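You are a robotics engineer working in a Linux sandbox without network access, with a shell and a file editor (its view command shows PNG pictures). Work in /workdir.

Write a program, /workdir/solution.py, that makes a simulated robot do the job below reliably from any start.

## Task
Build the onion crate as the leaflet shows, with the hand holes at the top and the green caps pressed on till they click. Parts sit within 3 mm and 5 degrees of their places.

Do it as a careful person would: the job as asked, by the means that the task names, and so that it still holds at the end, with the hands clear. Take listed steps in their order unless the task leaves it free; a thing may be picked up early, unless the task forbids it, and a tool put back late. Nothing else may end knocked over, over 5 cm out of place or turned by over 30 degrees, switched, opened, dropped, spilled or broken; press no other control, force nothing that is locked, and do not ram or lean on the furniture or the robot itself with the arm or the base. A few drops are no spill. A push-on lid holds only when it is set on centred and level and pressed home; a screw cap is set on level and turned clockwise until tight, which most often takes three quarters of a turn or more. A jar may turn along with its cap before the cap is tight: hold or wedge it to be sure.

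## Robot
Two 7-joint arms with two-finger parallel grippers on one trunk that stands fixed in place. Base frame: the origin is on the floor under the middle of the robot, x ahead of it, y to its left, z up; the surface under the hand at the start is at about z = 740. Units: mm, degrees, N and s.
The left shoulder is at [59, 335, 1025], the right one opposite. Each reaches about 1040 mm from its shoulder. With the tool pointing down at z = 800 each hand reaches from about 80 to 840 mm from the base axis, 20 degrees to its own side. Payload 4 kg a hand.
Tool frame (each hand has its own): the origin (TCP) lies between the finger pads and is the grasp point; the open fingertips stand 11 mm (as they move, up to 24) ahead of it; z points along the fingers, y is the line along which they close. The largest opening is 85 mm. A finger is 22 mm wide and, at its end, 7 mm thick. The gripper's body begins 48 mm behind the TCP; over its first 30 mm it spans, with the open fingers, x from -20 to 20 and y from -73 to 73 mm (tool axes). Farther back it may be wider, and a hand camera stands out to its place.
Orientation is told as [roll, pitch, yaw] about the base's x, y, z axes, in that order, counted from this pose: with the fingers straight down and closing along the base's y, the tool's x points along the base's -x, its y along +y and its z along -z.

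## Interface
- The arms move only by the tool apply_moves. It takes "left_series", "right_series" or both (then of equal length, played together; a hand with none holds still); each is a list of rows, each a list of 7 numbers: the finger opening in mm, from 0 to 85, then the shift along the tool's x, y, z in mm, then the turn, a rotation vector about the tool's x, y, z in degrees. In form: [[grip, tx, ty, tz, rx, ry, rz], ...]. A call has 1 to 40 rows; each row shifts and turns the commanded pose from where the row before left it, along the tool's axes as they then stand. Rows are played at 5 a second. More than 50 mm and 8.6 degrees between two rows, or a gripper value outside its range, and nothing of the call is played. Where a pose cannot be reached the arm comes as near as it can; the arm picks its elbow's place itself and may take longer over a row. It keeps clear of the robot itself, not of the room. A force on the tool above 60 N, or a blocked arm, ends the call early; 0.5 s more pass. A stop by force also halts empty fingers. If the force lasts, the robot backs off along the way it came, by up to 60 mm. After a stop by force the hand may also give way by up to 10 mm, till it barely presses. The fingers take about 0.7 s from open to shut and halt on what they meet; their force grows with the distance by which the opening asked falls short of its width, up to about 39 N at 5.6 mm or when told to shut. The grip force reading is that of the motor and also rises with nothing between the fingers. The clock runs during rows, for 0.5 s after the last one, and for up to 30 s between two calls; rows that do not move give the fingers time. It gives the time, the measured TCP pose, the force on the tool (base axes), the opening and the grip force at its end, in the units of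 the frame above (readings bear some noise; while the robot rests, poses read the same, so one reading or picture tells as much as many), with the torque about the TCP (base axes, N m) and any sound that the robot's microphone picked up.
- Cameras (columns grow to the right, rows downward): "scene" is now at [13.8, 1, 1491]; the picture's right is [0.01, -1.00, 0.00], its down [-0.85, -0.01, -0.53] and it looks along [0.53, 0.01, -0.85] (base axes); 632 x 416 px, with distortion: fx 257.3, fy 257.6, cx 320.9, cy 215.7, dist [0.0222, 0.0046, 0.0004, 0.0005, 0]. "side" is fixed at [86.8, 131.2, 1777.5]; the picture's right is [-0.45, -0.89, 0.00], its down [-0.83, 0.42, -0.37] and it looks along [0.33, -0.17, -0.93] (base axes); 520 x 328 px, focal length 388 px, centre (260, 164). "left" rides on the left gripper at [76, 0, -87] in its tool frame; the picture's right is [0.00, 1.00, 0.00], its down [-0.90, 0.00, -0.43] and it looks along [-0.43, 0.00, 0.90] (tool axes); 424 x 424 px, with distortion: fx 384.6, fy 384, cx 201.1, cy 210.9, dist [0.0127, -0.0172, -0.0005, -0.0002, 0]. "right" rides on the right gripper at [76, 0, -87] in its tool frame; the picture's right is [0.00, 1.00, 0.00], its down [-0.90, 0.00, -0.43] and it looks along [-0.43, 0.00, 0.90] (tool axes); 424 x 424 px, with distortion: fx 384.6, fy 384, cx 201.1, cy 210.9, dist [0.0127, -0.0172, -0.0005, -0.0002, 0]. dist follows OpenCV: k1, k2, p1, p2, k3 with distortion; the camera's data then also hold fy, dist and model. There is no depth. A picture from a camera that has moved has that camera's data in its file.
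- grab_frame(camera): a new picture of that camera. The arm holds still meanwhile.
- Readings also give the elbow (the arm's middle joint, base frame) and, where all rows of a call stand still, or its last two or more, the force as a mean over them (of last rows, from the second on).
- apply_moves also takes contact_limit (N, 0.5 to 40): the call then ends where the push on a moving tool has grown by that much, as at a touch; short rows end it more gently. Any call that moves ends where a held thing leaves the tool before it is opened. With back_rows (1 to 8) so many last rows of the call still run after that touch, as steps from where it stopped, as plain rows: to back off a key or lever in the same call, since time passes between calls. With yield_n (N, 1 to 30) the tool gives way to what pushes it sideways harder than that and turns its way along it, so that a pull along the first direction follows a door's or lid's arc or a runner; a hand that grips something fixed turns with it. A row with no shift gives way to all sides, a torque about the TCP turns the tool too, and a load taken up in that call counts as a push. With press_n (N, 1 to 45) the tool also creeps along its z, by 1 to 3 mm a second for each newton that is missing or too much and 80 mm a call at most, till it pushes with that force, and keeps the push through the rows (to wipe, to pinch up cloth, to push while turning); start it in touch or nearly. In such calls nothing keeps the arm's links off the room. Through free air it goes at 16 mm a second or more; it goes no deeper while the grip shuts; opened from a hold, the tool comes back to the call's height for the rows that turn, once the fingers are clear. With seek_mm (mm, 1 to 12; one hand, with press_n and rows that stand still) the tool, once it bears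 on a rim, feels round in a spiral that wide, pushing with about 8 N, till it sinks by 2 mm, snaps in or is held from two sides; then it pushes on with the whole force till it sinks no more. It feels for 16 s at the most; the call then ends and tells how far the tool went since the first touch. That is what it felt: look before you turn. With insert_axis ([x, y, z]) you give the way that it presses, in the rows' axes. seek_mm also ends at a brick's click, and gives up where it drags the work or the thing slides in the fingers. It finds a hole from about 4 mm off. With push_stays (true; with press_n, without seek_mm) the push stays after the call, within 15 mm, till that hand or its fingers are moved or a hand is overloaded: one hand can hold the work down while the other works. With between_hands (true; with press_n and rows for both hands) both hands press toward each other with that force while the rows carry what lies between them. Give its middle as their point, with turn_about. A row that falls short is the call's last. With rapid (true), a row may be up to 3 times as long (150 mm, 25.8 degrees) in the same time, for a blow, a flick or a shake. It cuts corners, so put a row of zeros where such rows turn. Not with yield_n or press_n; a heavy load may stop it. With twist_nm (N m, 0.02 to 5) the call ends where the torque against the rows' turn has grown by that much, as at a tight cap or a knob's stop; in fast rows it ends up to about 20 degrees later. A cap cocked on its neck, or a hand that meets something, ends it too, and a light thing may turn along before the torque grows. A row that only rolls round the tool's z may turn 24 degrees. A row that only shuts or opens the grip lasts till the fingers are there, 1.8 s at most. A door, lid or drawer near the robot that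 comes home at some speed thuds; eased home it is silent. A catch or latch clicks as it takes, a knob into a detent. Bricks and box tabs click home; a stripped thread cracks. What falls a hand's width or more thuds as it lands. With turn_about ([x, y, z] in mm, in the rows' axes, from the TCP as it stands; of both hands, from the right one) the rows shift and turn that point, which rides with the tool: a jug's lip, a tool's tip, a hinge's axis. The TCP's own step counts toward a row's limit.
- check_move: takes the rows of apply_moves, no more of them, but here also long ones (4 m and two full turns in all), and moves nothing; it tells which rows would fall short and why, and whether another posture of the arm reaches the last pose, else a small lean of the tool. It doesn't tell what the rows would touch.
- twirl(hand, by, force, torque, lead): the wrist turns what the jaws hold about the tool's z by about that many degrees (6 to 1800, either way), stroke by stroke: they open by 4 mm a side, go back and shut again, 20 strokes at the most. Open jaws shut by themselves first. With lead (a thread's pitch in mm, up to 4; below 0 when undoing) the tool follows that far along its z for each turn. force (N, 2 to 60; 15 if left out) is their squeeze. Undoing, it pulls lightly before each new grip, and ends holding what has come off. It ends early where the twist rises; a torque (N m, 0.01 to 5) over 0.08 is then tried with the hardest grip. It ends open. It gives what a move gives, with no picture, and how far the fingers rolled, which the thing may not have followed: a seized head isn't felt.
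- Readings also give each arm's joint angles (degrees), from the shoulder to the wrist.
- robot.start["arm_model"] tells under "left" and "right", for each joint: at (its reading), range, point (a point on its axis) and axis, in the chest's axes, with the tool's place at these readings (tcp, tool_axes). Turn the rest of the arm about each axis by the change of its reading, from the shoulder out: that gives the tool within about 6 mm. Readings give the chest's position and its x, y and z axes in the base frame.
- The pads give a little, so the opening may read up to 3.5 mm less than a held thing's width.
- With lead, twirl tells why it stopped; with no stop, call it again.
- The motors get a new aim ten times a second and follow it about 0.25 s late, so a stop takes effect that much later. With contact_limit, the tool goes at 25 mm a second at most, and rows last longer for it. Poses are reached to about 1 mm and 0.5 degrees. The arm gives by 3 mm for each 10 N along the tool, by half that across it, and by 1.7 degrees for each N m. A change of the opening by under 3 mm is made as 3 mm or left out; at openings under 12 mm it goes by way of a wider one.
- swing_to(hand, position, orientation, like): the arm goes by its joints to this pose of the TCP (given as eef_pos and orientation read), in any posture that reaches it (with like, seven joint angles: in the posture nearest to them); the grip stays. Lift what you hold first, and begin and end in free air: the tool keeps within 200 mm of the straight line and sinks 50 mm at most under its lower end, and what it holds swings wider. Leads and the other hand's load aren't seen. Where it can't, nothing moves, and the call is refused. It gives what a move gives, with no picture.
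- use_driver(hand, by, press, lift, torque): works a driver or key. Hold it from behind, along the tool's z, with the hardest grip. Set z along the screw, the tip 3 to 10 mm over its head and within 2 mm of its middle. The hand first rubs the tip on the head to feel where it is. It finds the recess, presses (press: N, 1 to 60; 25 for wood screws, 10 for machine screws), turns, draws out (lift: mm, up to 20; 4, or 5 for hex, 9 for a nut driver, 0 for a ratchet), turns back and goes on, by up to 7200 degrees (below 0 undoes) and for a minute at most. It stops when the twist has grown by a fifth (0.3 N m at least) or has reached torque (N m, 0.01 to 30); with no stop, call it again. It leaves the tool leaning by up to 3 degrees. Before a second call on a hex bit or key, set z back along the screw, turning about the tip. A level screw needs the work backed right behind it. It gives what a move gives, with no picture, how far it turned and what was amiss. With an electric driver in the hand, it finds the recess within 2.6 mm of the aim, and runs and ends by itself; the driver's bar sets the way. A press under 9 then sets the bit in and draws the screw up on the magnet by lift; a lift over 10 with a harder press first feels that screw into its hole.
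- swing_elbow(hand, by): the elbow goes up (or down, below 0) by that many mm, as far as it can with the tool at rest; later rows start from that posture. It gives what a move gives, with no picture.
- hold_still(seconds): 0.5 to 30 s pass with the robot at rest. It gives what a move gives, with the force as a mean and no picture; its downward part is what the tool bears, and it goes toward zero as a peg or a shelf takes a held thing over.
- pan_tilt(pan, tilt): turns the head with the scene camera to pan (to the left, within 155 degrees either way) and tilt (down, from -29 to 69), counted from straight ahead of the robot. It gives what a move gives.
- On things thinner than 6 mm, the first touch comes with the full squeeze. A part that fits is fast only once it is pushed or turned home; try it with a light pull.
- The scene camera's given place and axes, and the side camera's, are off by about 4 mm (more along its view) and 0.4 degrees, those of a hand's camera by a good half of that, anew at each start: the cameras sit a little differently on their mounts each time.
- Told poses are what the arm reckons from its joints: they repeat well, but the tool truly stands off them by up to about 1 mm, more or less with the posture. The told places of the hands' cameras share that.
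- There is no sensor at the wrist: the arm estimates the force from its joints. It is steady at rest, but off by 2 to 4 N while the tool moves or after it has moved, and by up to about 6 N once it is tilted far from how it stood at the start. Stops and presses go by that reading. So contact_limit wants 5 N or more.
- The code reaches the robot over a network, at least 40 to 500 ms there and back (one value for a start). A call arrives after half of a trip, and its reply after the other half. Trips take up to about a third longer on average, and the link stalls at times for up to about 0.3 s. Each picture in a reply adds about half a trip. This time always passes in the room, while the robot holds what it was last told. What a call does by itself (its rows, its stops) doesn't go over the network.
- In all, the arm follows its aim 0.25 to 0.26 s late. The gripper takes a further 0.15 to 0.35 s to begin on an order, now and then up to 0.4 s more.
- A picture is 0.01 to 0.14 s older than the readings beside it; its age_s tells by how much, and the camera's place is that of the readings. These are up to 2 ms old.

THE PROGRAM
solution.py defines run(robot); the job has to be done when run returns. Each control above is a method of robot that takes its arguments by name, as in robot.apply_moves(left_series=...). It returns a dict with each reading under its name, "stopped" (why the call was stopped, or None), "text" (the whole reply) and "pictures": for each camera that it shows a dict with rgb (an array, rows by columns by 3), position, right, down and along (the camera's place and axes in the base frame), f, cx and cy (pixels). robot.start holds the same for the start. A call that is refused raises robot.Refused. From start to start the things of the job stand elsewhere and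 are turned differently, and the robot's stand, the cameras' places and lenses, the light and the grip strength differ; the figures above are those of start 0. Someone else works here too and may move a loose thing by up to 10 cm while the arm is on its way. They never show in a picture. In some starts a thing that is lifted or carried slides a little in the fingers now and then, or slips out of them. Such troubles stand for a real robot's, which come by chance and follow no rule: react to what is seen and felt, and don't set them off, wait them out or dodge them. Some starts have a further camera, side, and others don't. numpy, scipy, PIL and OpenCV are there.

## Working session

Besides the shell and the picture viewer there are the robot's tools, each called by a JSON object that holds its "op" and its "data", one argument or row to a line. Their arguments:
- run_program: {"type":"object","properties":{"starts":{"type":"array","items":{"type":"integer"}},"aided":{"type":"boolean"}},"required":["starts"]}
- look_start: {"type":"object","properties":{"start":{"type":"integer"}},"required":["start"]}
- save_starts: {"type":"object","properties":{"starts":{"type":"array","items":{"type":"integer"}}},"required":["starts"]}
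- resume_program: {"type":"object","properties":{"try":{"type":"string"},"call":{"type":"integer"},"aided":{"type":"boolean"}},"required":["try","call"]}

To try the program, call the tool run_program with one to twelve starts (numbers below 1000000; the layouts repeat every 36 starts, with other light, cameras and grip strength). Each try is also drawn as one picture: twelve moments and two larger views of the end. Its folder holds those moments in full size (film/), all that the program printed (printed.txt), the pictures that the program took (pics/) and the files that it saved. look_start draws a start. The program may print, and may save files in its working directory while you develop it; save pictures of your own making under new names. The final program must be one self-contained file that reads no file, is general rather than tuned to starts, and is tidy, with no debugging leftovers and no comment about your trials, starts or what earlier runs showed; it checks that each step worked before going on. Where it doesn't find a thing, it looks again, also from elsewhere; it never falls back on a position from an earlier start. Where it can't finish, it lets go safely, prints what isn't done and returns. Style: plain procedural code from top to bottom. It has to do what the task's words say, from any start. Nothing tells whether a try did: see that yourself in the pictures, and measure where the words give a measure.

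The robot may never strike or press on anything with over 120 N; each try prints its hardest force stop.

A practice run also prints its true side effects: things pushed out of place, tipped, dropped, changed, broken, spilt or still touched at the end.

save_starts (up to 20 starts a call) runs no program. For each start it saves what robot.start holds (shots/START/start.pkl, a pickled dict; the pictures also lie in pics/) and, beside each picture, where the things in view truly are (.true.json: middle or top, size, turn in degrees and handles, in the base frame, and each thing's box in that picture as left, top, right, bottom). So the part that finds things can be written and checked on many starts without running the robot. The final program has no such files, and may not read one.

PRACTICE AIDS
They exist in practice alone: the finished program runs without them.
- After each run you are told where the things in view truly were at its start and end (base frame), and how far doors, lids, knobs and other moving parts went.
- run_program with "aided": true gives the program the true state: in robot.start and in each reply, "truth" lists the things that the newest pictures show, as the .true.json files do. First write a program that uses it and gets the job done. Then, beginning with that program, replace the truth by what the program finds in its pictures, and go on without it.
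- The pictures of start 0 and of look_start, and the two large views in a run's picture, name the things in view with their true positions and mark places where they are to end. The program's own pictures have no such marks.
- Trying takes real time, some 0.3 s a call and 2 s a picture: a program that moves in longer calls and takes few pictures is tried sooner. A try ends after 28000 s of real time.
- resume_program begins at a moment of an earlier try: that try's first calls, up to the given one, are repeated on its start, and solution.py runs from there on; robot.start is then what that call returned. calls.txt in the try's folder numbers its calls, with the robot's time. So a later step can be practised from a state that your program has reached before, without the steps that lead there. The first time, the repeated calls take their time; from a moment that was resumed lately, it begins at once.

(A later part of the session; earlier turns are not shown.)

View /workdir/view/a.png

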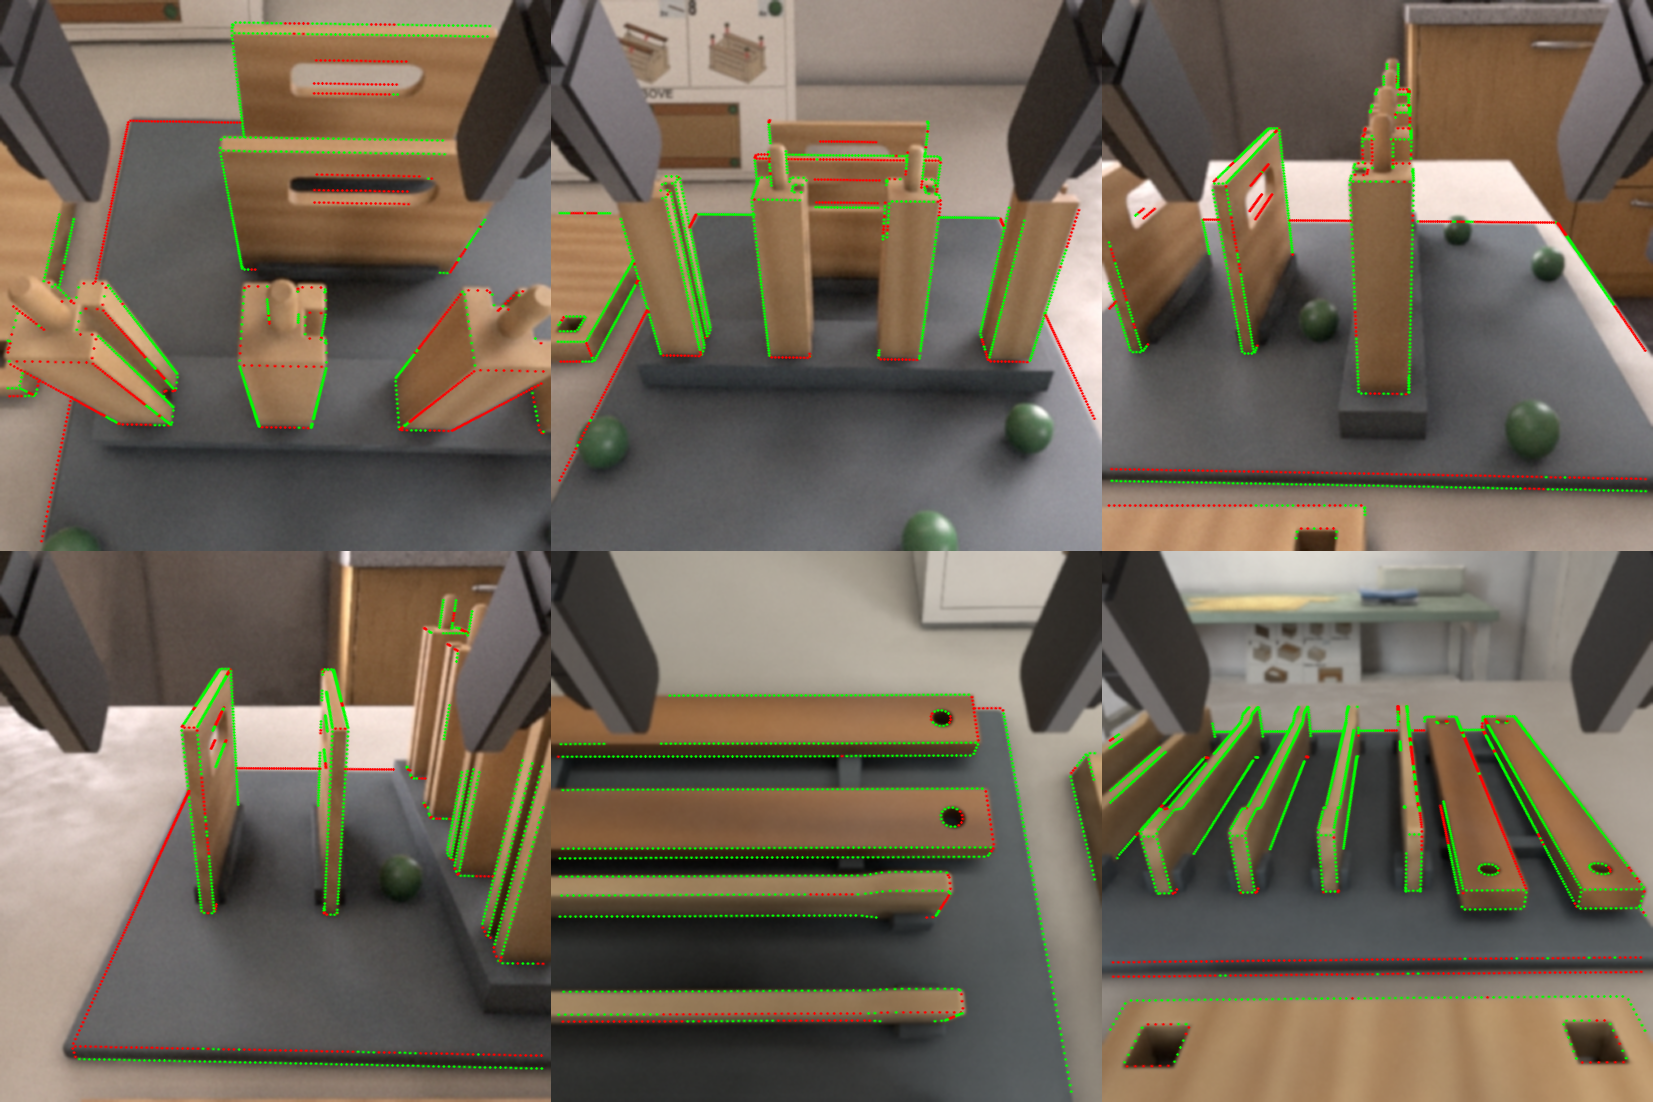

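```bash
cd /workdir; ls -la . src tools runs; cat src/a_geo.py
```

```text
.:
total 48
drwxr-xr-x  9 agent agent 4096 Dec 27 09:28 .
drwxr-xr-x 22 root  root  4096 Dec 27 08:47 ..
drwxr-xr-x  2 agent agent 4096 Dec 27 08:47 pics
drwxr-xr-x 13 agent agent 4096 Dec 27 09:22 runs
drwxr-xr-x 38 agent agent 4096 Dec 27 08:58 shots
-rw-r--r--  1 agent agent 4156 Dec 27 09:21 solution.py
drwxr-xr-x  2 agent agent 4096 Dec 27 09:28 src
drwxr-xr-x  3 agent agent 4096 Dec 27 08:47 start0
drwxr-xr-x  2 agent agent 4096 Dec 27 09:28 tools
drwxr-xr-x  2 agent agent 4096 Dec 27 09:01 view

runs:
total 52
drwxr-xr-x 13 agent agent 4096 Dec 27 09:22 .
drwxr-xr-x  9 agent agent 4096 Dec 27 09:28 ..
drwxr-xr-x  4 agent agent 4096 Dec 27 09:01 003_start0
drwxr-xr-x  4 agent agent 4096 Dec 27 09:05 004_start0
drwxr-xr-x  4 agent agent 4096 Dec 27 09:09 005_start0
drwxr-xr-x  4 agent agent 4096 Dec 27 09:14 006_start0
drwxr-xr-x  4 agent agent 4096 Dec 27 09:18 007_start0
drwxr-xr-x  4 agent agent 4096 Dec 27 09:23 008_start1
drwxr-xr-x  4 agent agent 4096 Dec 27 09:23 008_start11
drwxr-xr-x  4 agent agent 4096 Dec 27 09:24 008_start2
drwxr-xr-x  4 agent agent 4096 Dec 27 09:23 008_start3
drwxr-xr-x  4 agent agent 4096 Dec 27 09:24 008_start7
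drwxr-xr-x  4 agent agent 4096 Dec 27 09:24 008_start8

src:
total 36
drwxr-xr-x 2 agent agent  4096 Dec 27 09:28 .
drwxr-xr-x 9 agent agent  4096 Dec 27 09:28 ..
-rw-r--r-- 1 agent agent  8425 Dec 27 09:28 a_geo.py
-rw-r--r-- 1 agent agent 13603 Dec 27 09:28 b_vis.py

tools:
total 36
drwxr-xr-x 2 agent agent 4096 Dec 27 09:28 .
drwxr-xr-x 9 agent agent 4096 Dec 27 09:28 ..
-rw-r--r-- 1 agent agent 2395 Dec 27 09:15 base.py
-rw-r--r-- 1 agent agent 2641 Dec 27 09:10 cal.py
-rw-r--r-- 1 agent agent  691 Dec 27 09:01 grid.py
-rw-r--r-- 1 agent agent  443 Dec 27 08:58 mont.py
-rw-r--r-- 1 agent agent 2345 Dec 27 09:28 off.py
-rw-r--r-- 1 agent agent  661 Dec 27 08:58 summ.py
-rw-r--r-- 1 agent agent 2234 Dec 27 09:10 vis.py
"""Build the onion crate: posts, end boards, slats, top rails and caps, in the leaflet's order.

Every part is located by fitting its known edges to the camera pictures. One hand carries a part
while the other watches it, so that the part's seat in the fingers is measured just before it is
put in. Poses are 4 x 4 matrices in the base frame; units are mm, degrees and N.
"""
import itertools

import cv2
import numpy as np
from numpy.linalg import inv, norm
from scipy.spatial import cKDTree
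from scipy.spatial.transform import Rotation

# ---------------------------------------------------------------- poses

UP = np.array([0.0, 0.0, 1.0])
FINGERS_DOWN = np.diag([-1.0, 1.0, -1.0])


def frame(position=(0, 0, 0), turn=(0, 0, 0)):
    """A pose from a position and a rotation vector."""
    pose = np.eye(4)
    pose[:3, :3] = Rotation.from_rotvec(np.array(turn, float), degrees=True).as_matrix()
    pose[:3, 3] = position
    return pose


def level(x, y, z, yaw=0.0):
    return frame((x, y, z), (0, 0, yaw))


def from_axes(position, axes):
    pose = np.eye(4)
    u, _, v = np.linalg.svd(np.array(axes, float).T)
    pose[:3, :3] = u @ v
    pose[:3, 3] = position
    return pose


def step_of(pose):
    """The shift and the rotation vector of a pose, as six numbers."""
    return np.r_[pose[:3, 3], Rotation.from_matrix(pose[:3, :3]).as_rotvec(degrees=True)]


def stepped(pose, step):
    return pose @ frame(step[:3], step[3:])


def shifted(pose, by):
    return frame(by) @ pose


def apply(pose, points):
    return np.asarray(points, float) @ pose[:3, :3].T + pose[:3, 3]


def yaw_of(pose):
    return np.degrees(np.arctan2(pose[1, 0], pose[0, 0]))


def angle_between(a, b):
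    return np.degrees(np.arccos(np.clip(np.dot(a, b) / norm(a) / norm(b), -1, 1)))


def wrap(angle):
    return (angle + 180) % 360 - 180


def unit(v):
    return v / np.maximum(norm(v, axis=-1, keepdims=True), 1e-9)


# ---------------------------------------------------------------- the parts and the hands

TABLE = 740.0
MAT = TABLE + 8
POST_HEIGHT = 104.0
PIN_HEIGHT = 22.0
BEVEL = 0.15
CORNERS = [(105, 65), (-105, 65), (-105, -65), (105, -65)]
CAP_PROFILE = [(8.3, 0.0), (11.2, 5.5), (12.0, 11.5), (10.8, 17.5), (6.3, 23.0)]


def loop(points):
    return list(zip(points, points[1:] + points[:1]))


def rectangle(x, y, half_x, half_y, z):
    return loop([(x + a * half_x, y + b * half_y, z) for a, b in ((-1, -1), (1, -1), (1, 1), (-1, 1))])


def circle(x, y, radius, z):
    return loop([(x + radius * np.cos(a), y + radius * np.sin(a), z) for a in np.arange(16) * np.pi / 8])


def prism(outline, axis, low, high, ridges):
    """The edges of an outline drawn out along an axis; ridges are its sharp corners."""
    near = [np.insert(np.array(p, float), axis, low + BEVEL) for p in outline]
    far = [np.insert(np.array(p, float), axis, high - BEVEL) for p in outline]
    return loop(near) + loop(far) + [(near[i], far[i]) for i in ridges]


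def block(x0, x1, y0, y1, z0, z1):
    outline = [(x0 + BEVEL, y0 + BEVEL), (x1 - BEVEL, y0 + BEVEL), (x1 - BEVEL, y1 - BEVEL), (x0 + BEVEL, y1 - BEVEL)]
    return prism(outline, 2, z0, z1, range(4))


def along_edges(edges, spacing, trim):
    """Points along edges, with each one's direction and the number of its edge."""
    points, directions, numbers = [], [], []
    for number, (a, b) in enumerate(np.array(edges, float)):
        length = norm(b - a)
        margin = min(trim, length / 2)
        steps = np.linspace(margin, length - margin, int((length - 2 * margin) / spacing) + 1)
        points.append(a + np.outer(steps, (b - a) / length))
        directions.append(np.tile((b - a) / length, (len(steps), 1)))
        numbers.append(np.full(len(steps), number))
    return np.vstack(points), np.vstack(directions), np.concatenate(numbers)


def shape(edges, boxes, bounds=None):
    """What is known of a kind of part: edges to look for, and boxes that hide or obstruct."""
    boxes = np.array(boxes, float)
    bounds = boxes if bounds is None else np.array(bounds, float)
    wire = along_edges(sum((block(*box) for box in bounds), []), 4.0, 0.0)[0]
    return {"edges": along_edges(edges, 2.0, 1.3), "boxes": boxes, "bounds": bounds, "wire": wire,
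            "middle": (wire.min(0) + wire.max(0)) / 2}


def board_shape():
    box = (-122, 122, -82, 82, -18, 0)
    sockets = sum((rectangle(x, y, 7.2, 7.2, 0) for x, y in CORNERS), [])
    return shape(block(*box) + sockets, [box])


def post_shape():
    """The origin is at the shoulder above the tenon; the grooves face +x and +y."""
    h, w, g = POST_HEIGHT, 12 - BEVEL, 3.85
    outline = [(-w, -w), (w, -w), (w, -g), (6, -g), (6, g), (w, g), (w, w), (g, w), (g, 6), (-g, 6), (-g, w), (-w, w)]
    tenon = (-7, 7, -7, 7, -14, 1)
    edges = prism(outline, 2, 0, h, (0, 1, 2, 5, 6, 7, 10, 11)) + block(*tenon)
    boxes = [(-12, 6, -12, 6, 0, h), (-12, 12, -12, -g, 0, h), (-12, -g, -12, 12, 0, h), (g, 12, g, 12, 0, h),
             tenon, (-3.6, 3.6, -3.6, 3.6, h - 1, h + PIN_HEIGHT)]
    return shape(edges, boxes, [(-12, 12, -12, 12, 0, h), tenon, (-4, 4, -4, 4, h, h + PIN_HEIGHT)])


def end_shape():
    x, top = 58.5 - BEVEL, 102 - BEVEL
    edges = prism([(-x, BEVEL), (x, BEVEL), (x, top), (-x, top)], 1, -3.5, 3.5, range(4))
    edges += [((-22, y, z), (22, y, z)) for y in (-3.35, 3.35) for z in (68, 88)]
    boxes = [(-58.5, 58.5, -3.5, 3.5, 0, 68), (-58.5, 58.5, -3.5, 3.5, 88, 102),
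             (-58.5, -29, -3.5, 3.5, 0, 102), (29, 58.5, -3.5, 3.5, 0, 102)]
    return shape(edges, boxes, [(-58.5, 58.5, -3.5, 3.5, 0, 102)])


def slat_shape():
    quarter = [(98.35, 15.0), (96.5, 16.85), (76.5, 16.85), (68.5, 13.35)]
    half = quarter + [(-x, z) for x, z in quarter[::-1]]
    outline = [(x, 17 + z) for x, z in half] + [(-x, 17 - z) for x, z in half]
    boxes = [(-98.5, 98.5, -3.5, 3.5, 3.5, 30.5), (-98, -75, -3.5, 3.5, 0, 34), (75, 98, -3.5, 3.5, 0, 34)]
    return shape(prism(outline, 1, -3.5, 3.5, (0, 7, 8, 15)), boxes, [(-98.5, 98.5, -3.5, 3.5, 0, 34)])


def rail_shape():
    box = (-120, 120, -13, 13, 0, 10)
    holes = sum((circle(x, 0, 4.35, z) for x in (-105, 105) for z in (0, 10)), [])
    return shape(block(*box) + holes, [box])


def cap_shape():
    return shape(circle(0, 0, 4.3, 0), [(-9, 9, -9, 9, 0, 23)], [(-11, 11, -11, 11, 0, 23)])


def fixture(*boxes):
    return shape(block(*boxes[0]), boxes)


SHAPES = {
    "board": board_shape(), "post": post_shape(), "end board": end_shape(), "slat": slat_shape(),
    "rail": rail_shape(), "cap": cap_shape(),
    "left mat": fixture((-40, 290, -140, 140, -8, 0),
                        *[(38 * i - 8, 38 * i + 8, y - 8, y + 8, 0, 12) for i in range(6) for y in (-85, 85)],
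                        (205, 290, -72, -60, 0, 8), (205, 290, 60, 72, 0, 8)),
    "right mat": fixture((-150, 185, -140, 140, -8, 0), (-20, 20, -116, 116, 0, 16),
                         (72, 88, -50, 50, 0, 10), (137, 153, -50, 50, 0, 10)),
}

# Where the parts lie ready, in the frame of their mat.
LAID_OUT = {
    "left mat": [("slat", level(38 * i, 0, 0, 90)) for i in range(6)]
    + [("rail", level(x, 0, 8, 90)) for x in (222, 270)],
    "right mat": [("post", level(0, y, 16, -90)) for y in (96, 32, -32, -96)]
    + [("end board", level(x, 0, 0, 90)) for x in (80, 145)],
}

CAMERA_ON_TOOL = from_axes((75.7, 0, -86.55), [(0, 1, 0), (-0.9026, 0, -0.4305), (-0.4305, 0, 0.9026)])


def fingertip(gap):
    """How far the fingertips stand ahead of the TCP."""
    return 24 - 13 * (gap / 85) ** 2


def hand_boxes(gap):
    """The gripper as boxes in the tool frame: first the fingers, then its body, camera and wrist."""
    tip, y = fingertip(gap), gap / 2
    finger = [(-11, 11, y, y + 7, tip - 38, tip), (-11, 11, y, y + 14, tip - 38, tip - 4),
              (-14, 14, y + 10, y + 21, tip - 40, tip - 26), (-19, 19, y, y + 31, -48, tip - 37),
              (-19, 19, y, min(73, y + 43), -48, tip - 55)]
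    mirrored = [(x0, x1, -y1, -y0, z0, z1) for x0, x1, y0, y1, z0, z1 in finger]
    body = [(-20, 20, -73, 73, -95, -48), (-40, 40, -45, 45, -150, -78), (-57, -28, -25, 25, -128, -79),
            (40, 104, -22, 22, -125, -79), (-48, 75, -48, 48, -230, -145), (-50, 50, -50, 50, -360, -230)]
    return np.array(finger + mirrored + body, float)


def new_part(kind, pose):
    return {"kind": kind, "pose": pose}


def middle_of(part):
    return apply(part["pose"], SHAPES[part["kind"]]["middle"])
```

```bash
cd /workdir; cat src/b_vis.py; cat tools/off.py; cat tools/base.py; cat tools/grid.py
```

```text
# ---------------------------------------------------------------- pictures

def make_view(camera, picture, correction, parts, hands):
    """A picture with its camera's pose; hands are the grippers in it, as (pose, boxes)."""
    told = from_axes(picture["position"], [picture["right"], picture["down"], picture["along"]])
    image = cv2.GaussianBlur(picture["rgb"].astype(np.float32) / 255, (0, 0), 0.7)
    noise = float(np.median(norm(image[:, 2:] - image[:, :-2], axis=2)))
    return {"camera": camera, "told": told, "pose": told @ correction, "image": image, "noise": noise,
            "focal": np.array([picture["f"], picture.get("fy", picture["f"])]),
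            "centre": np.array([picture["cx"], picture["cy"]]),
            "dist": np.array(picture.get("dist", np.zeros(5)), float), "parts": parts, "hands": hands}


def project(view, points):
    """The pixels of points in the base frame."""
    local = (points - view["pose"][:3, 3]) @ view["pose"][:3, :3]
    flat = local[..., :2] / np.maximum(local[..., 2:], 1e-3)
    x, y = flat[..., 0], flat[..., 1]
    k1, k2, p1, p2, k3 = view["dist"]
    r = np.minimum(x * x + y * y, 2.5)
    gain = 1 + r * (k1 + r * (k2 + r * k3))
    bent = np.stack([x * gain + 2 * p1 * x * y + p2 * (r + 2 * x * x),
                     y * gain + p1 * (r + 2 * y * y) + 2 * p2 * x * y], -1)
    return bent * view["focal"] + view["centre"]


def ray_of(view, pixel):
    (fx, fy), (cx, cy) = view["focal"], view["centre"]
    matrix = np.array([[fx, 0, cx], [0, fy, cy], [0, 0, 1]])
    flat = cv2.undistortPoints(np.array(pixel, float).reshape(-1, 1, 2), matrix, view["dist"])[:, 0]
    rays = unit(np.c_[flat, np.ones(len(flat))] @ view["pose"][:3, :3].T)
    return rays.reshape(np.shape(pixel)[:-1] + (3,))


def at_height(view, pixel, z):
    """Where the rays through pixels meet a level plane."""
    ray = ray_of(view, pixel)
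    return view["pose"][:3, 3] + ray * (z - view["pose"][2, 3]) / np.minimum(ray[..., 2:], -1e-3)


def in_picture(view, pixels, margin=5):
    height, width = view["image"].shape[:2]
    return ((pixels >= margin) & (pixels <= np.array([width, height]) - 1 - margin)).all(-1)


def lookup(image, pixels):
    """Interpolated image values at an array of pixels."""
    flat = np.clip(pixels, -9, 9999).reshape(-1, 2).astype(np.float32)
    padded = np.resize(flat, (len(flat) // 1000 + 1, 1000, 2))
    values = cv2.remap(image, padded, None, cv2.INTER_LINEAR, borderMode=cv2.BORDER_REPLICATE)
    return values.reshape((-1,) + image.shape[2:])[:len(flat)].reshape(pixels.shape[:-1] + image.shape[2:])


def unhidden(view, points):
    """Which points the camera sees past the known parts and the grippers."""
    eye = view["pose"][:3, 3]
    solids = [(p["pose"], SHAPES[p["kind"]]["boxes"], -0.45) for p in view["parts"]]
    solids += [(pose, boxes, 1.2) for pose, boxes in view["hands"]]
    seen = np.ones(len(points), bool)
    for pose, boxes, margin in solids:
        back = inv(pose)
        start = apply(back, eye)
        way = apply(back, points[seen]) - start
        way[np.abs(way) < 1e-6] = 1e-6
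        a = (boxes[:, None, 0::2] - margin - start) / way
        b = (boxes[:, None, 1::2] + margin - start) / way
        enter, leave = np.minimum(a, b).max(2), np.maximum(a, b).min(2)
        seen[seen] = ~((enter < leave) & (enter > 0) & (enter < 1)).any(0)
    return seen


def cap_outline(eye):
    """The outline of a cap as it is seen from a point in its own frame."""
    angles = np.arange(48) * np.pi / 24
    rings = np.array([(r * np.cos(a), r * np.sin(a), z) for r, z in CAP_PROFILE for a in angles])
    sight = unit(np.array([0, 0, 11.5]) - eye)
    across = np.linalg.svd(sight[None])[2][1:]
    flat = (rings - eye) @ across.T / ((rings - eye) @ sight)[:, None]
    rim = rings[cv2.convexHull(flat.astype(np.float32), returnPoints=False)[:, 0]]
    points, directions, _ = along_edges(loop(list(rim)), 1.5, 0.75)
    return points, directions


def edge_points(view, part):
    """A part's edge points in its own frame, with the outlines of its round pieces."""
    points, directions, numbers = SHAPES[part["kind"]]["edges"]
    eye = apply(inv(part["pose"]), view["pose"][:3, 3])
    if part["kind"] == "post":
        side = unit(np.cross(eye, UP)) * 4.0
        pin = [(s * side + UP * (POST_HEIGHT + 1), s * side + UP * (POST_HEIGHT + PIN_HEIGHT - 3)) for s in (-1, 1)]
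        more, ways, extra = along_edges(pin, 1.5, 0.5)
        return np.vstack([points, more]), np.vstack([directions, ways]), np.r_[numbers, 500 + extra]
    if part["kind"] == "cap":
        more, ways = cap_outline(eye)
        return np.vstack([points, more]), np.vstack([directions, ways]), np.r_[numbers, np.full(len(more), 500)]
    return points, directions, numbers


def visible_edges(view, parts):
    """For each part, its edge points that can be seen, and told apart from other edges."""
    found = []
    for index, part in enumerate(parts):
        local, directions, numbers = edge_points(view, part)
        points = apply(part["pose"], local)
        ahead = (points - view["pose"][:3, 3]) @ view["pose"][:3, 2] > 20
        keep = ahead & in_picture(view, project(view, points))
        keep[keep] = unhidden(view, points[keep])
        found.append((np.full(keep.sum(), index), numbers[keep], local[keep], points[keep],
                      directions[keep] @ part["pose"][:3, :3].T))
    owner, number, local, points, directions = (np.concatenate(column) for column in zip(*found))
    pixels = project(view, points)
    tangent = project(view, points + 0.1 * directions) - pixels
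    scale = norm(tangent, axis=1) * 10
    tangent = unit(tangent)
    normal = np.stack([-tangent[:, 1], tangent[:, 0]], 1)
    keep = scale > 0.08
    if len(pixels):
        i, j = cKDTree(pixels).query_pairs(4.5, output_type="ndarray").T
        apart = np.abs(((pixels[i] - pixels[j]) * normal[i]).sum(1))
        rivals = ((owner[i] != owner[j]) | (number[i] != number[j])) & (apart > 0.9) & (apart < 3.0)
        rivals &= np.abs((tangent[i] * tangent[j]).sum(1)) > 0.96
        keep[i[rivals]] = keep[j[rivals]] = False
    return {"owner": owner[keep], "local": local[keep], "points": points[keep], "pixels": pixels[keep],
            "tangent": tangent[keep], "normal": normal[keep], "weight": np.minimum(scale[keep] / 1.5, 1)}


def match_edges(view, edges, reach):
    """How far across each edge point the picture shows an edge, and how sure that is."""
    across = np.arange(-reach - 1.25, reach + 1.3, 0.25)
    along = np.arange(-2.0, 2.1)
    pixels = (edges["pixels"][:, None, None] + across[:, None, None] * edges["normal"][:, None, None]
              + along[:, None] * edges["tangent"][:, None, None])
    profile = lookup(view["image"], pixels).mean(2)
    slope = norm(profile[:, 8:] - profile[:, :-8], axis=2)
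    across = across[5:-5]
    left, middle, right = slope[:, :-2], slope[:, 1:-1], slope[:, 2:]
    merit = middle * ((middle >= left) & (middle > right)) * np.exp(-(across / reach) ** 2)
    pick = (np.arange(len(merit)), merit.argmax(1))
    bend = np.minimum(left[pick] - 2 * middle[pick] + right[pick], -1e-9)
    offset = across[pick[1]] + 0.125 * np.clip((left[pick] - right[pick]) / bend, -1, 1)
    floor = 0.012 + 1.2 * view["noise"]
    sure = np.clip((middle[pick] - floor) / (2 * floor), 0, 1) * (merit[pick] > 0)
    return offset, sure


def pixel_motion(view, points, about):
    """How the pixels of points move with the six numbers of a step of the frame that carries them."""
    axes = about[:3, :3].T
    arms = points - about[:3, 3]
    motion = [np.broadcast_to(axis, points.shape) for axis in axes]
    motion += [np.radians(np.cross(axis, arms)) for axis in axes]
    here = project(view, points)
    return np.stack([(project(view, points + 0.01 * m) - here) * 100 for m in motion], 2)


def body(members, about, spread):
    """Parts, or views, that a fit may move as one; spread tells how far each of six ways."""
    return {"members": members, "about": about, "spread": np.array(spread, float) + 1e-4,
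            "step": np.zeros(6), "start": [m["pose"] for m in members]}


def move_body(b, step):
    b["step"] = step
    change = frame(step[:3], step[3:])
    for member, start in zip(b["members"], b["start"]):
        member["pose"] = start @ change if b["about"] is None else b["about"] @ change @ inv(b["about"]) @ start


def fit(views, bodies, fixed=(), reaches=(5, 3.5, 2.5, 2.5)):
    """Move the bodies till the edges of their parts lie on those in the pictures.

    A body of views (about is None) corrects their cameras. Each body gets its remaining
    uncertainty as "doubt", and each part the share of its edges that was found as "found".
    """
    parts = [m for b in bodies if b["about"] is not None for m in b["members"]] + list(fixed)
    spread = np.concatenate([b["spread"] for b in bodies])
    for reach in reaches:
        rows, offsets, weights, shares, owners = [], [], [], [], []
        for view in views:
            edges = visible_edges(view, parts)
            offset, sure = match_edges(view, edges, reach)
            row = np.zeros((len(offset), 6 * len(bodies)))
            for k, b in enumerate(bodies):
                if b["about"] is None:
                    moved = -np.full(len(offset), float(any(m is view for m in b["members"])))
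                    about = view["pose"]
                else:
                    moved = np.array([any(m is p for m in b["members"]) for p in parts], float)[edges["owner"]]
                    about = stepped(b["about"], b["step"])
                motion = pixel_motion(view, edges["points"], about)
                row[:, 6 * k:6 * k + 6] = np.einsum("ni,nij->nj", edges["normal"], motion) * moved[:, None]
            rows.append(row), offsets.append(offset), weights.append(sure * edges["weight"])
            shares.append(edges["weight"]), owners.append(edges["owner"])
        row, offset, weight, share, owner = (np.concatenate(c) for c in (rows, offsets, weights, shares, owners))
        so_far = np.concatenate([b["step"] for b in bodies])
        change = np.zeros(len(spread))
        for tolerance in reach * np.array([0.6, 0.45, 0.3, 0.25, 0.25]):
            miss = offset - row @ change
            trust = weight / (1 + (miss / tolerance) ** 2) ** 2
            normal = (row.T * trust) @ row + np.diag(spread ** -2)
            change = np.linalg.solve(normal, (row.T * trust) @ offset - so_far / spread ** 2)
        for k, b in enumerate(bodies):
            move_body(b, (so_far + change)[6 * k:6 * k + 6])
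    doubt = np.sqrt(np.diag(inv(normal)))
    hit = (np.abs(offset - row @ change) < 1.0) & (weight > 0.1 * share)
    for k, b in enumerate(bodies):
        b["doubt"] = doubt[6 * k:6 * k + 6]
    for k, part in enumerate(parts):
        part["shown"] = share[owner == k].sum()
        part["found"] = (share * hit)[owner == k].sum() / max(part["shown"], 10)


def edge_maps(view):
    """The strength of the picture's edges for each of eight directions, from 0 to 1."""
    if "edge maps" not in view:
        gx = cv2.Sobel(view["image"], cv2.CV_32F, 1, 0) / 4
        gy = cv2.Sobel(view["image"], cv2.CV_32F, 0, 1) / 4
        total = np.sqrt((gx * gx + gy * gy).sum(2)) + 1e-6
        strength = np.maximum(total - 1.5 * view["noise"], 0)
        strength /= strength + 0.07
        view["edge maps"] = [strength * (norm(gx * np.cos(a) + gy * np.sin(a), axis=2) / total) ** 6
                             for a in np.arange(8, dtype=np.float32) * np.float32(np.pi / 8)]
    return view["edge maps"]


def search(views, b, spans, grain=3.0):
    """Try a grid of steps of a body, within spans each way, and move it to the best one."""
    about = stepped(b["about"], b["step"])
    seen = []
    for view in views:
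        edges = visible_edges(view, b["members"])
        every = len(edges["owner"]) // 220 + 1
        edges = {key: value[::every] for key, value in edges.items()}
        if len(edges["owner"]) > 5:
            seen.append((view, edges, pixel_motion(view, edges["points"], about), every))
    if not seen:
        return 0.0
    speed = np.max([np.percentile(norm(motion, axis=1), 85, axis=0) for _, _, motion, _ in seen], axis=0)
    counts = np.ceil(np.array(spans) * speed / grain)
    while np.prod(2 * counts + 1) > 30000:
        grain *= 1.15
        counts = np.ceil(np.array(spans) * speed / grain)
    grid = np.array(list(itertools.product(*[np.linspace(-s, s, 2 * int(n) + 1) for s, n in zip(spans, counts)])))
    turns = Rotation.from_rotvec(grid[:, 3:], degrees=True).as_matrix().astype(np.float32)
    score, total = np.zeros(len(grid)), 0.0
    for view, edges, _, every in seen:
        local = apply(inv(about), edges["points"]).astype(np.float32)
        sector = np.round(np.arctan2(edges["normal"][:, 1], edges["normal"][:, 0]) * 8 / np.pi).astype(int) % 8
        width = 2 * int(grain / 2) + 1
        for k in np.unique(sector):
            spread_out = cv2.GaussianBlur(cv2.dilate(edge_maps(view)[k], np.ones((width, width))), (0, 0), grain / 3)
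            moved = np.einsum("gij,nj->gni", turns, local[sector == k]) + grid[:, None, :3]
            pixels = project(view, apply(about, moved))
            score += every * (lookup(spread_out, pixels) * in_picture(view, pixels, 1)) @ edges["weight"][sector == k]
        total += every * edges["weight"].sum()
    nearness = 1 - 0.04 * norm(grid / (np.array(spans) + 1e-6), axis=1)
    best = (score * nearness).argmax()
    move_body(b, step_of(inv(b["about"]) @ stepped(about, grid[best])))
    return score[best] / total


# offline helpers
import sys,glob,pickle,json,numpy as np,cv2
np.set_printoptions(precision=2,suppress=True,linewidth=170)
exec(''.join(open(f).read() for f in sorted(glob.glob('/workdir/src/[a-z]_*.py'))))
def truth(s):
    th={}
    for f in glob.glob(f'/workdir/shots/{s}/pics/*.true.json'):
        for t in json.load(open(f))['things']: th[(t['name'],tuple(t['centre']))]=t
    return list(th.values())
def true_parts(s):
    T=truth(s); g=lambda n:[t for t in T if t['name']==n]
    b=g('bottom board')[0]; board=new_part('board',level(*b['centre'][:2],758,b['yaw']))
    sl=sorted(g('slat')+g('top rail'),key=lambda t:t['centre'][0]); d=np.subtract(sl[-1]['centre'],sl[0]['centre'])
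    lm=new_part('left mat',level(*sl[0]['centre'][:2],748,np.degrees(np.arctan2(d[1],d[0]))))
    po=sorted(g('corner post'),key=lambda t:t['centre'][1]); d=np.subtract(po[-1]['centre'],po[0]['centre'])
    rm=new_part('right mat',level(*np.mean([t['centre'] for t in po],0)[:2],748,np.degrees(np.arctan2(d[1],d[0]))-90))
    P=[board,lm,rm]
    for m in (lm,rm): P+=[new_part(k,m['pose']@q) for k,q in LAID_OUT[m['kind']]]
    return P
def overlay(view,parts,sc=2,rot=None):
    im=cv2.resize((view['image'][:,:,::-1]**0.85*255).astype(np.uint8),None,fx=sc,fy=sc,interpolation=cv2.INTER_CUBIC)
    if parts:
        e=visible_edges(view,parts); off,sure=match_edges(view,e,2.5)
        for p,o,s in zip(e['pixels'],off,sure):
            c=(0,255,0) if s>0.1 and abs(o)<1 else (0,0,255)
            cv2.circle(im,tuple(np.round((p*sc+(sc-1)/2)*16).astype(int)),12,c,-1,cv2.LINE_AA,4)
    if rot is None: rot=view['camera'] in('left','right')
    return np.ascontiguousarray(im[::-1,::-1]) if rot else im
def sheet(ims,cols,f='/workdir/view/a.png'):
    H=max(i.shape[0] for i in ims);W=max(i.shape[1] for i in ims)
    ims=[cv2.copyMakeBorder(i,0,H-i.shape[0],0,W-i.shape[1],0) for i in ims]
    while len(ims)%cols: ims.append(np.zeros_like(ims[0]))
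    cv2.imwrite(f,np.vstack([np.hstack(ims[i:i+cols]) for i in range(0,len(ims),cols)]))
HE0={'right':frame([-1.63,1.02,.49],[-.15,.08,.05]),'left':frame([.12,-2.19,4.88],[-.06,.06,.06])}
def oldview(f,cam,parts,gap=85):
    p=pickle.load(open(f,'rb')); v=make_view(cam,p,HE0.get(cam,np.eye(4)),parts,[])
    if cam in HE0: v['hands']=[(v['told']@inv(CAMERA_ON_TOOL),hand_boxes(gap)[:10])]
    return v
import numpy as np, cv2, pickle
from scipy.spatial.transform import Rotation as Rot
R0=np.diag([-1.0,1.0,-1.0])
S={}
def rmat(o): return Rot.from_euler('xyz',o,degrees=True).as_matrix()@R0
def upd(r):
    S['r']=r
    return r
def pose(h):
    r=S['r']; return np.array(r[h+'_eef_pos'],float),rmat(r[h+'_orientation'])
def rows_to(p0,Ra,p1,Rb,grip,step=40,astep=8):
    rv=Rot.from_matrix(Ra.T@Rb).as_rotvec(degrees=True)
    n=max(1,int(np.ceil(np.linalg.norm(p1-p0)/step)),int(np.ceil(np.linalg.norm(rv)/astep)))
    rows=[];R=Ra
    for i in range(n):
        d=R.T@((p1-p0)/n)
        rows.append([float(grip),*map(float,d),*map(float,rv/n)])
        R=R@Rot.from_rotvec(rv/n,degrees=True).as_matrix()
    return rows
def go(robot,h,p,o,grip=85,step=40,**kw):
    p0,Ra=pose(h)
    Rb=rmat(o) if len(np.shape(o))==1 else o
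    rows=rows_to(p0,Ra,np.array(p,float),Rb,grip,step)
    for i in range(0,len(rows),40):
        r=upd(robot.apply_moves(**{h+'_series':rows[i:i+40]},**kw))
        if r['stopped']: break
    if r['stopped'] or np.linalg.norm(np.array(r[h+'_eef_pos'])-p)>3: print('go',h,np.round(p,1),'->',r[h+'_eef_pos'],r[h+'_orientation'],'F',r[h+'_ft_force'],'gap',r[h+'_finger_gap'],r['stopped'],'t',r['time_s'],list(r.get('pictures',{})))
    return r
def camgo(robot,h,target,dist,o,grip=85):
    R=rmat(o); al=R@np.array([-0.43,0,0.903]); c=np.array(target,float)-al*dist
    return go(robot,h,c-R@np.array([76,0,-87.]),o,grip)
def snap(robot,cam,name):
    r=robot.grab_frame(camera=cam)
    p=r['pictures'][cam]
    p['read']={k:v for k,v in S['r'].items() if k not in('pictures','text')}; p['name']=cam
    pickle.dump(p,open(name+'.pkl','wb'))
    cv2.imwrite(name+'.png',p['rgb'][:,:,::-1])
    return p

def grip(robot,h,g,n=5):
    r=upd(robot.apply_moves(**{h+'_series':[[g,0,0,0,0,0,0]]*n}))
    print('grip',g,r[h+'_eef_pos'],r[h+'_orientation'],'F',r[h+'_ft_force'],'gap',r[h+'_finger_gap'],r[h+'_grasp_force'],r['stopped'])
def still(robot,h,g,n=3,**kw):
    return upd(robot.apply_moves(**{h+'_series':[[g,0,0,0,0,0,0]]*n},**kw))
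def show(tag,h):
    r=S['r']; print(tag,r[h+'_eef_pos'],r[h+'_orientation'],'F',r[h+'_ft_force'],r[h+'_ft_torque'],r['stopped'],r['time_s'])
def rel(robot,h,g,d,n=1,tail=0,**kw):
    R=pose(h)[1]; v=R.T@np.array(d,float)/n
    return upd(robot.apply_moves(**{h+'_series':[[g,*map(float,v),0,0,0]]*n+[[g,0,0,0,0,0,0]]*tail},**kw))
import cv2,sys,numpy as np
# grid.py out cols scale [rot] files...
out,cols,sc,rot=sys.argv[1],int(sys.argv[2]),float(sys.argv[3]),int(sys.argv[4])
ims=[]
for f in sys.argv[5:]:
    im=cv2.imread(f)
    if rot: im=im[::-1,::-1]
    im=cv2.resize(im,None,fx=sc,fy=sc,interpolation=cv2.INTER_CUBIC if sc>1 else cv2.INTER_AREA)
    cv2.putText(im,f.split('/')[-1][:-4],(3,14),0,0.45,(0,255,255),1)
    ims.append(im)
H=max(i.shape[0] for i in ims);W=max(i.shape[1] for i in ims)
ims=[cv2.copyMakeBorder(i,0,H-i.shape[0],0,W-i.shape[1],0) for i in ims]
while len(ims)%cols: ims.append(np.zeros_like(ims[0]))
cv2.imwrite(out,np.vstack([np.hstack(ims[i:i+cols]) for i in range(0,len(ims),cols)]))
```

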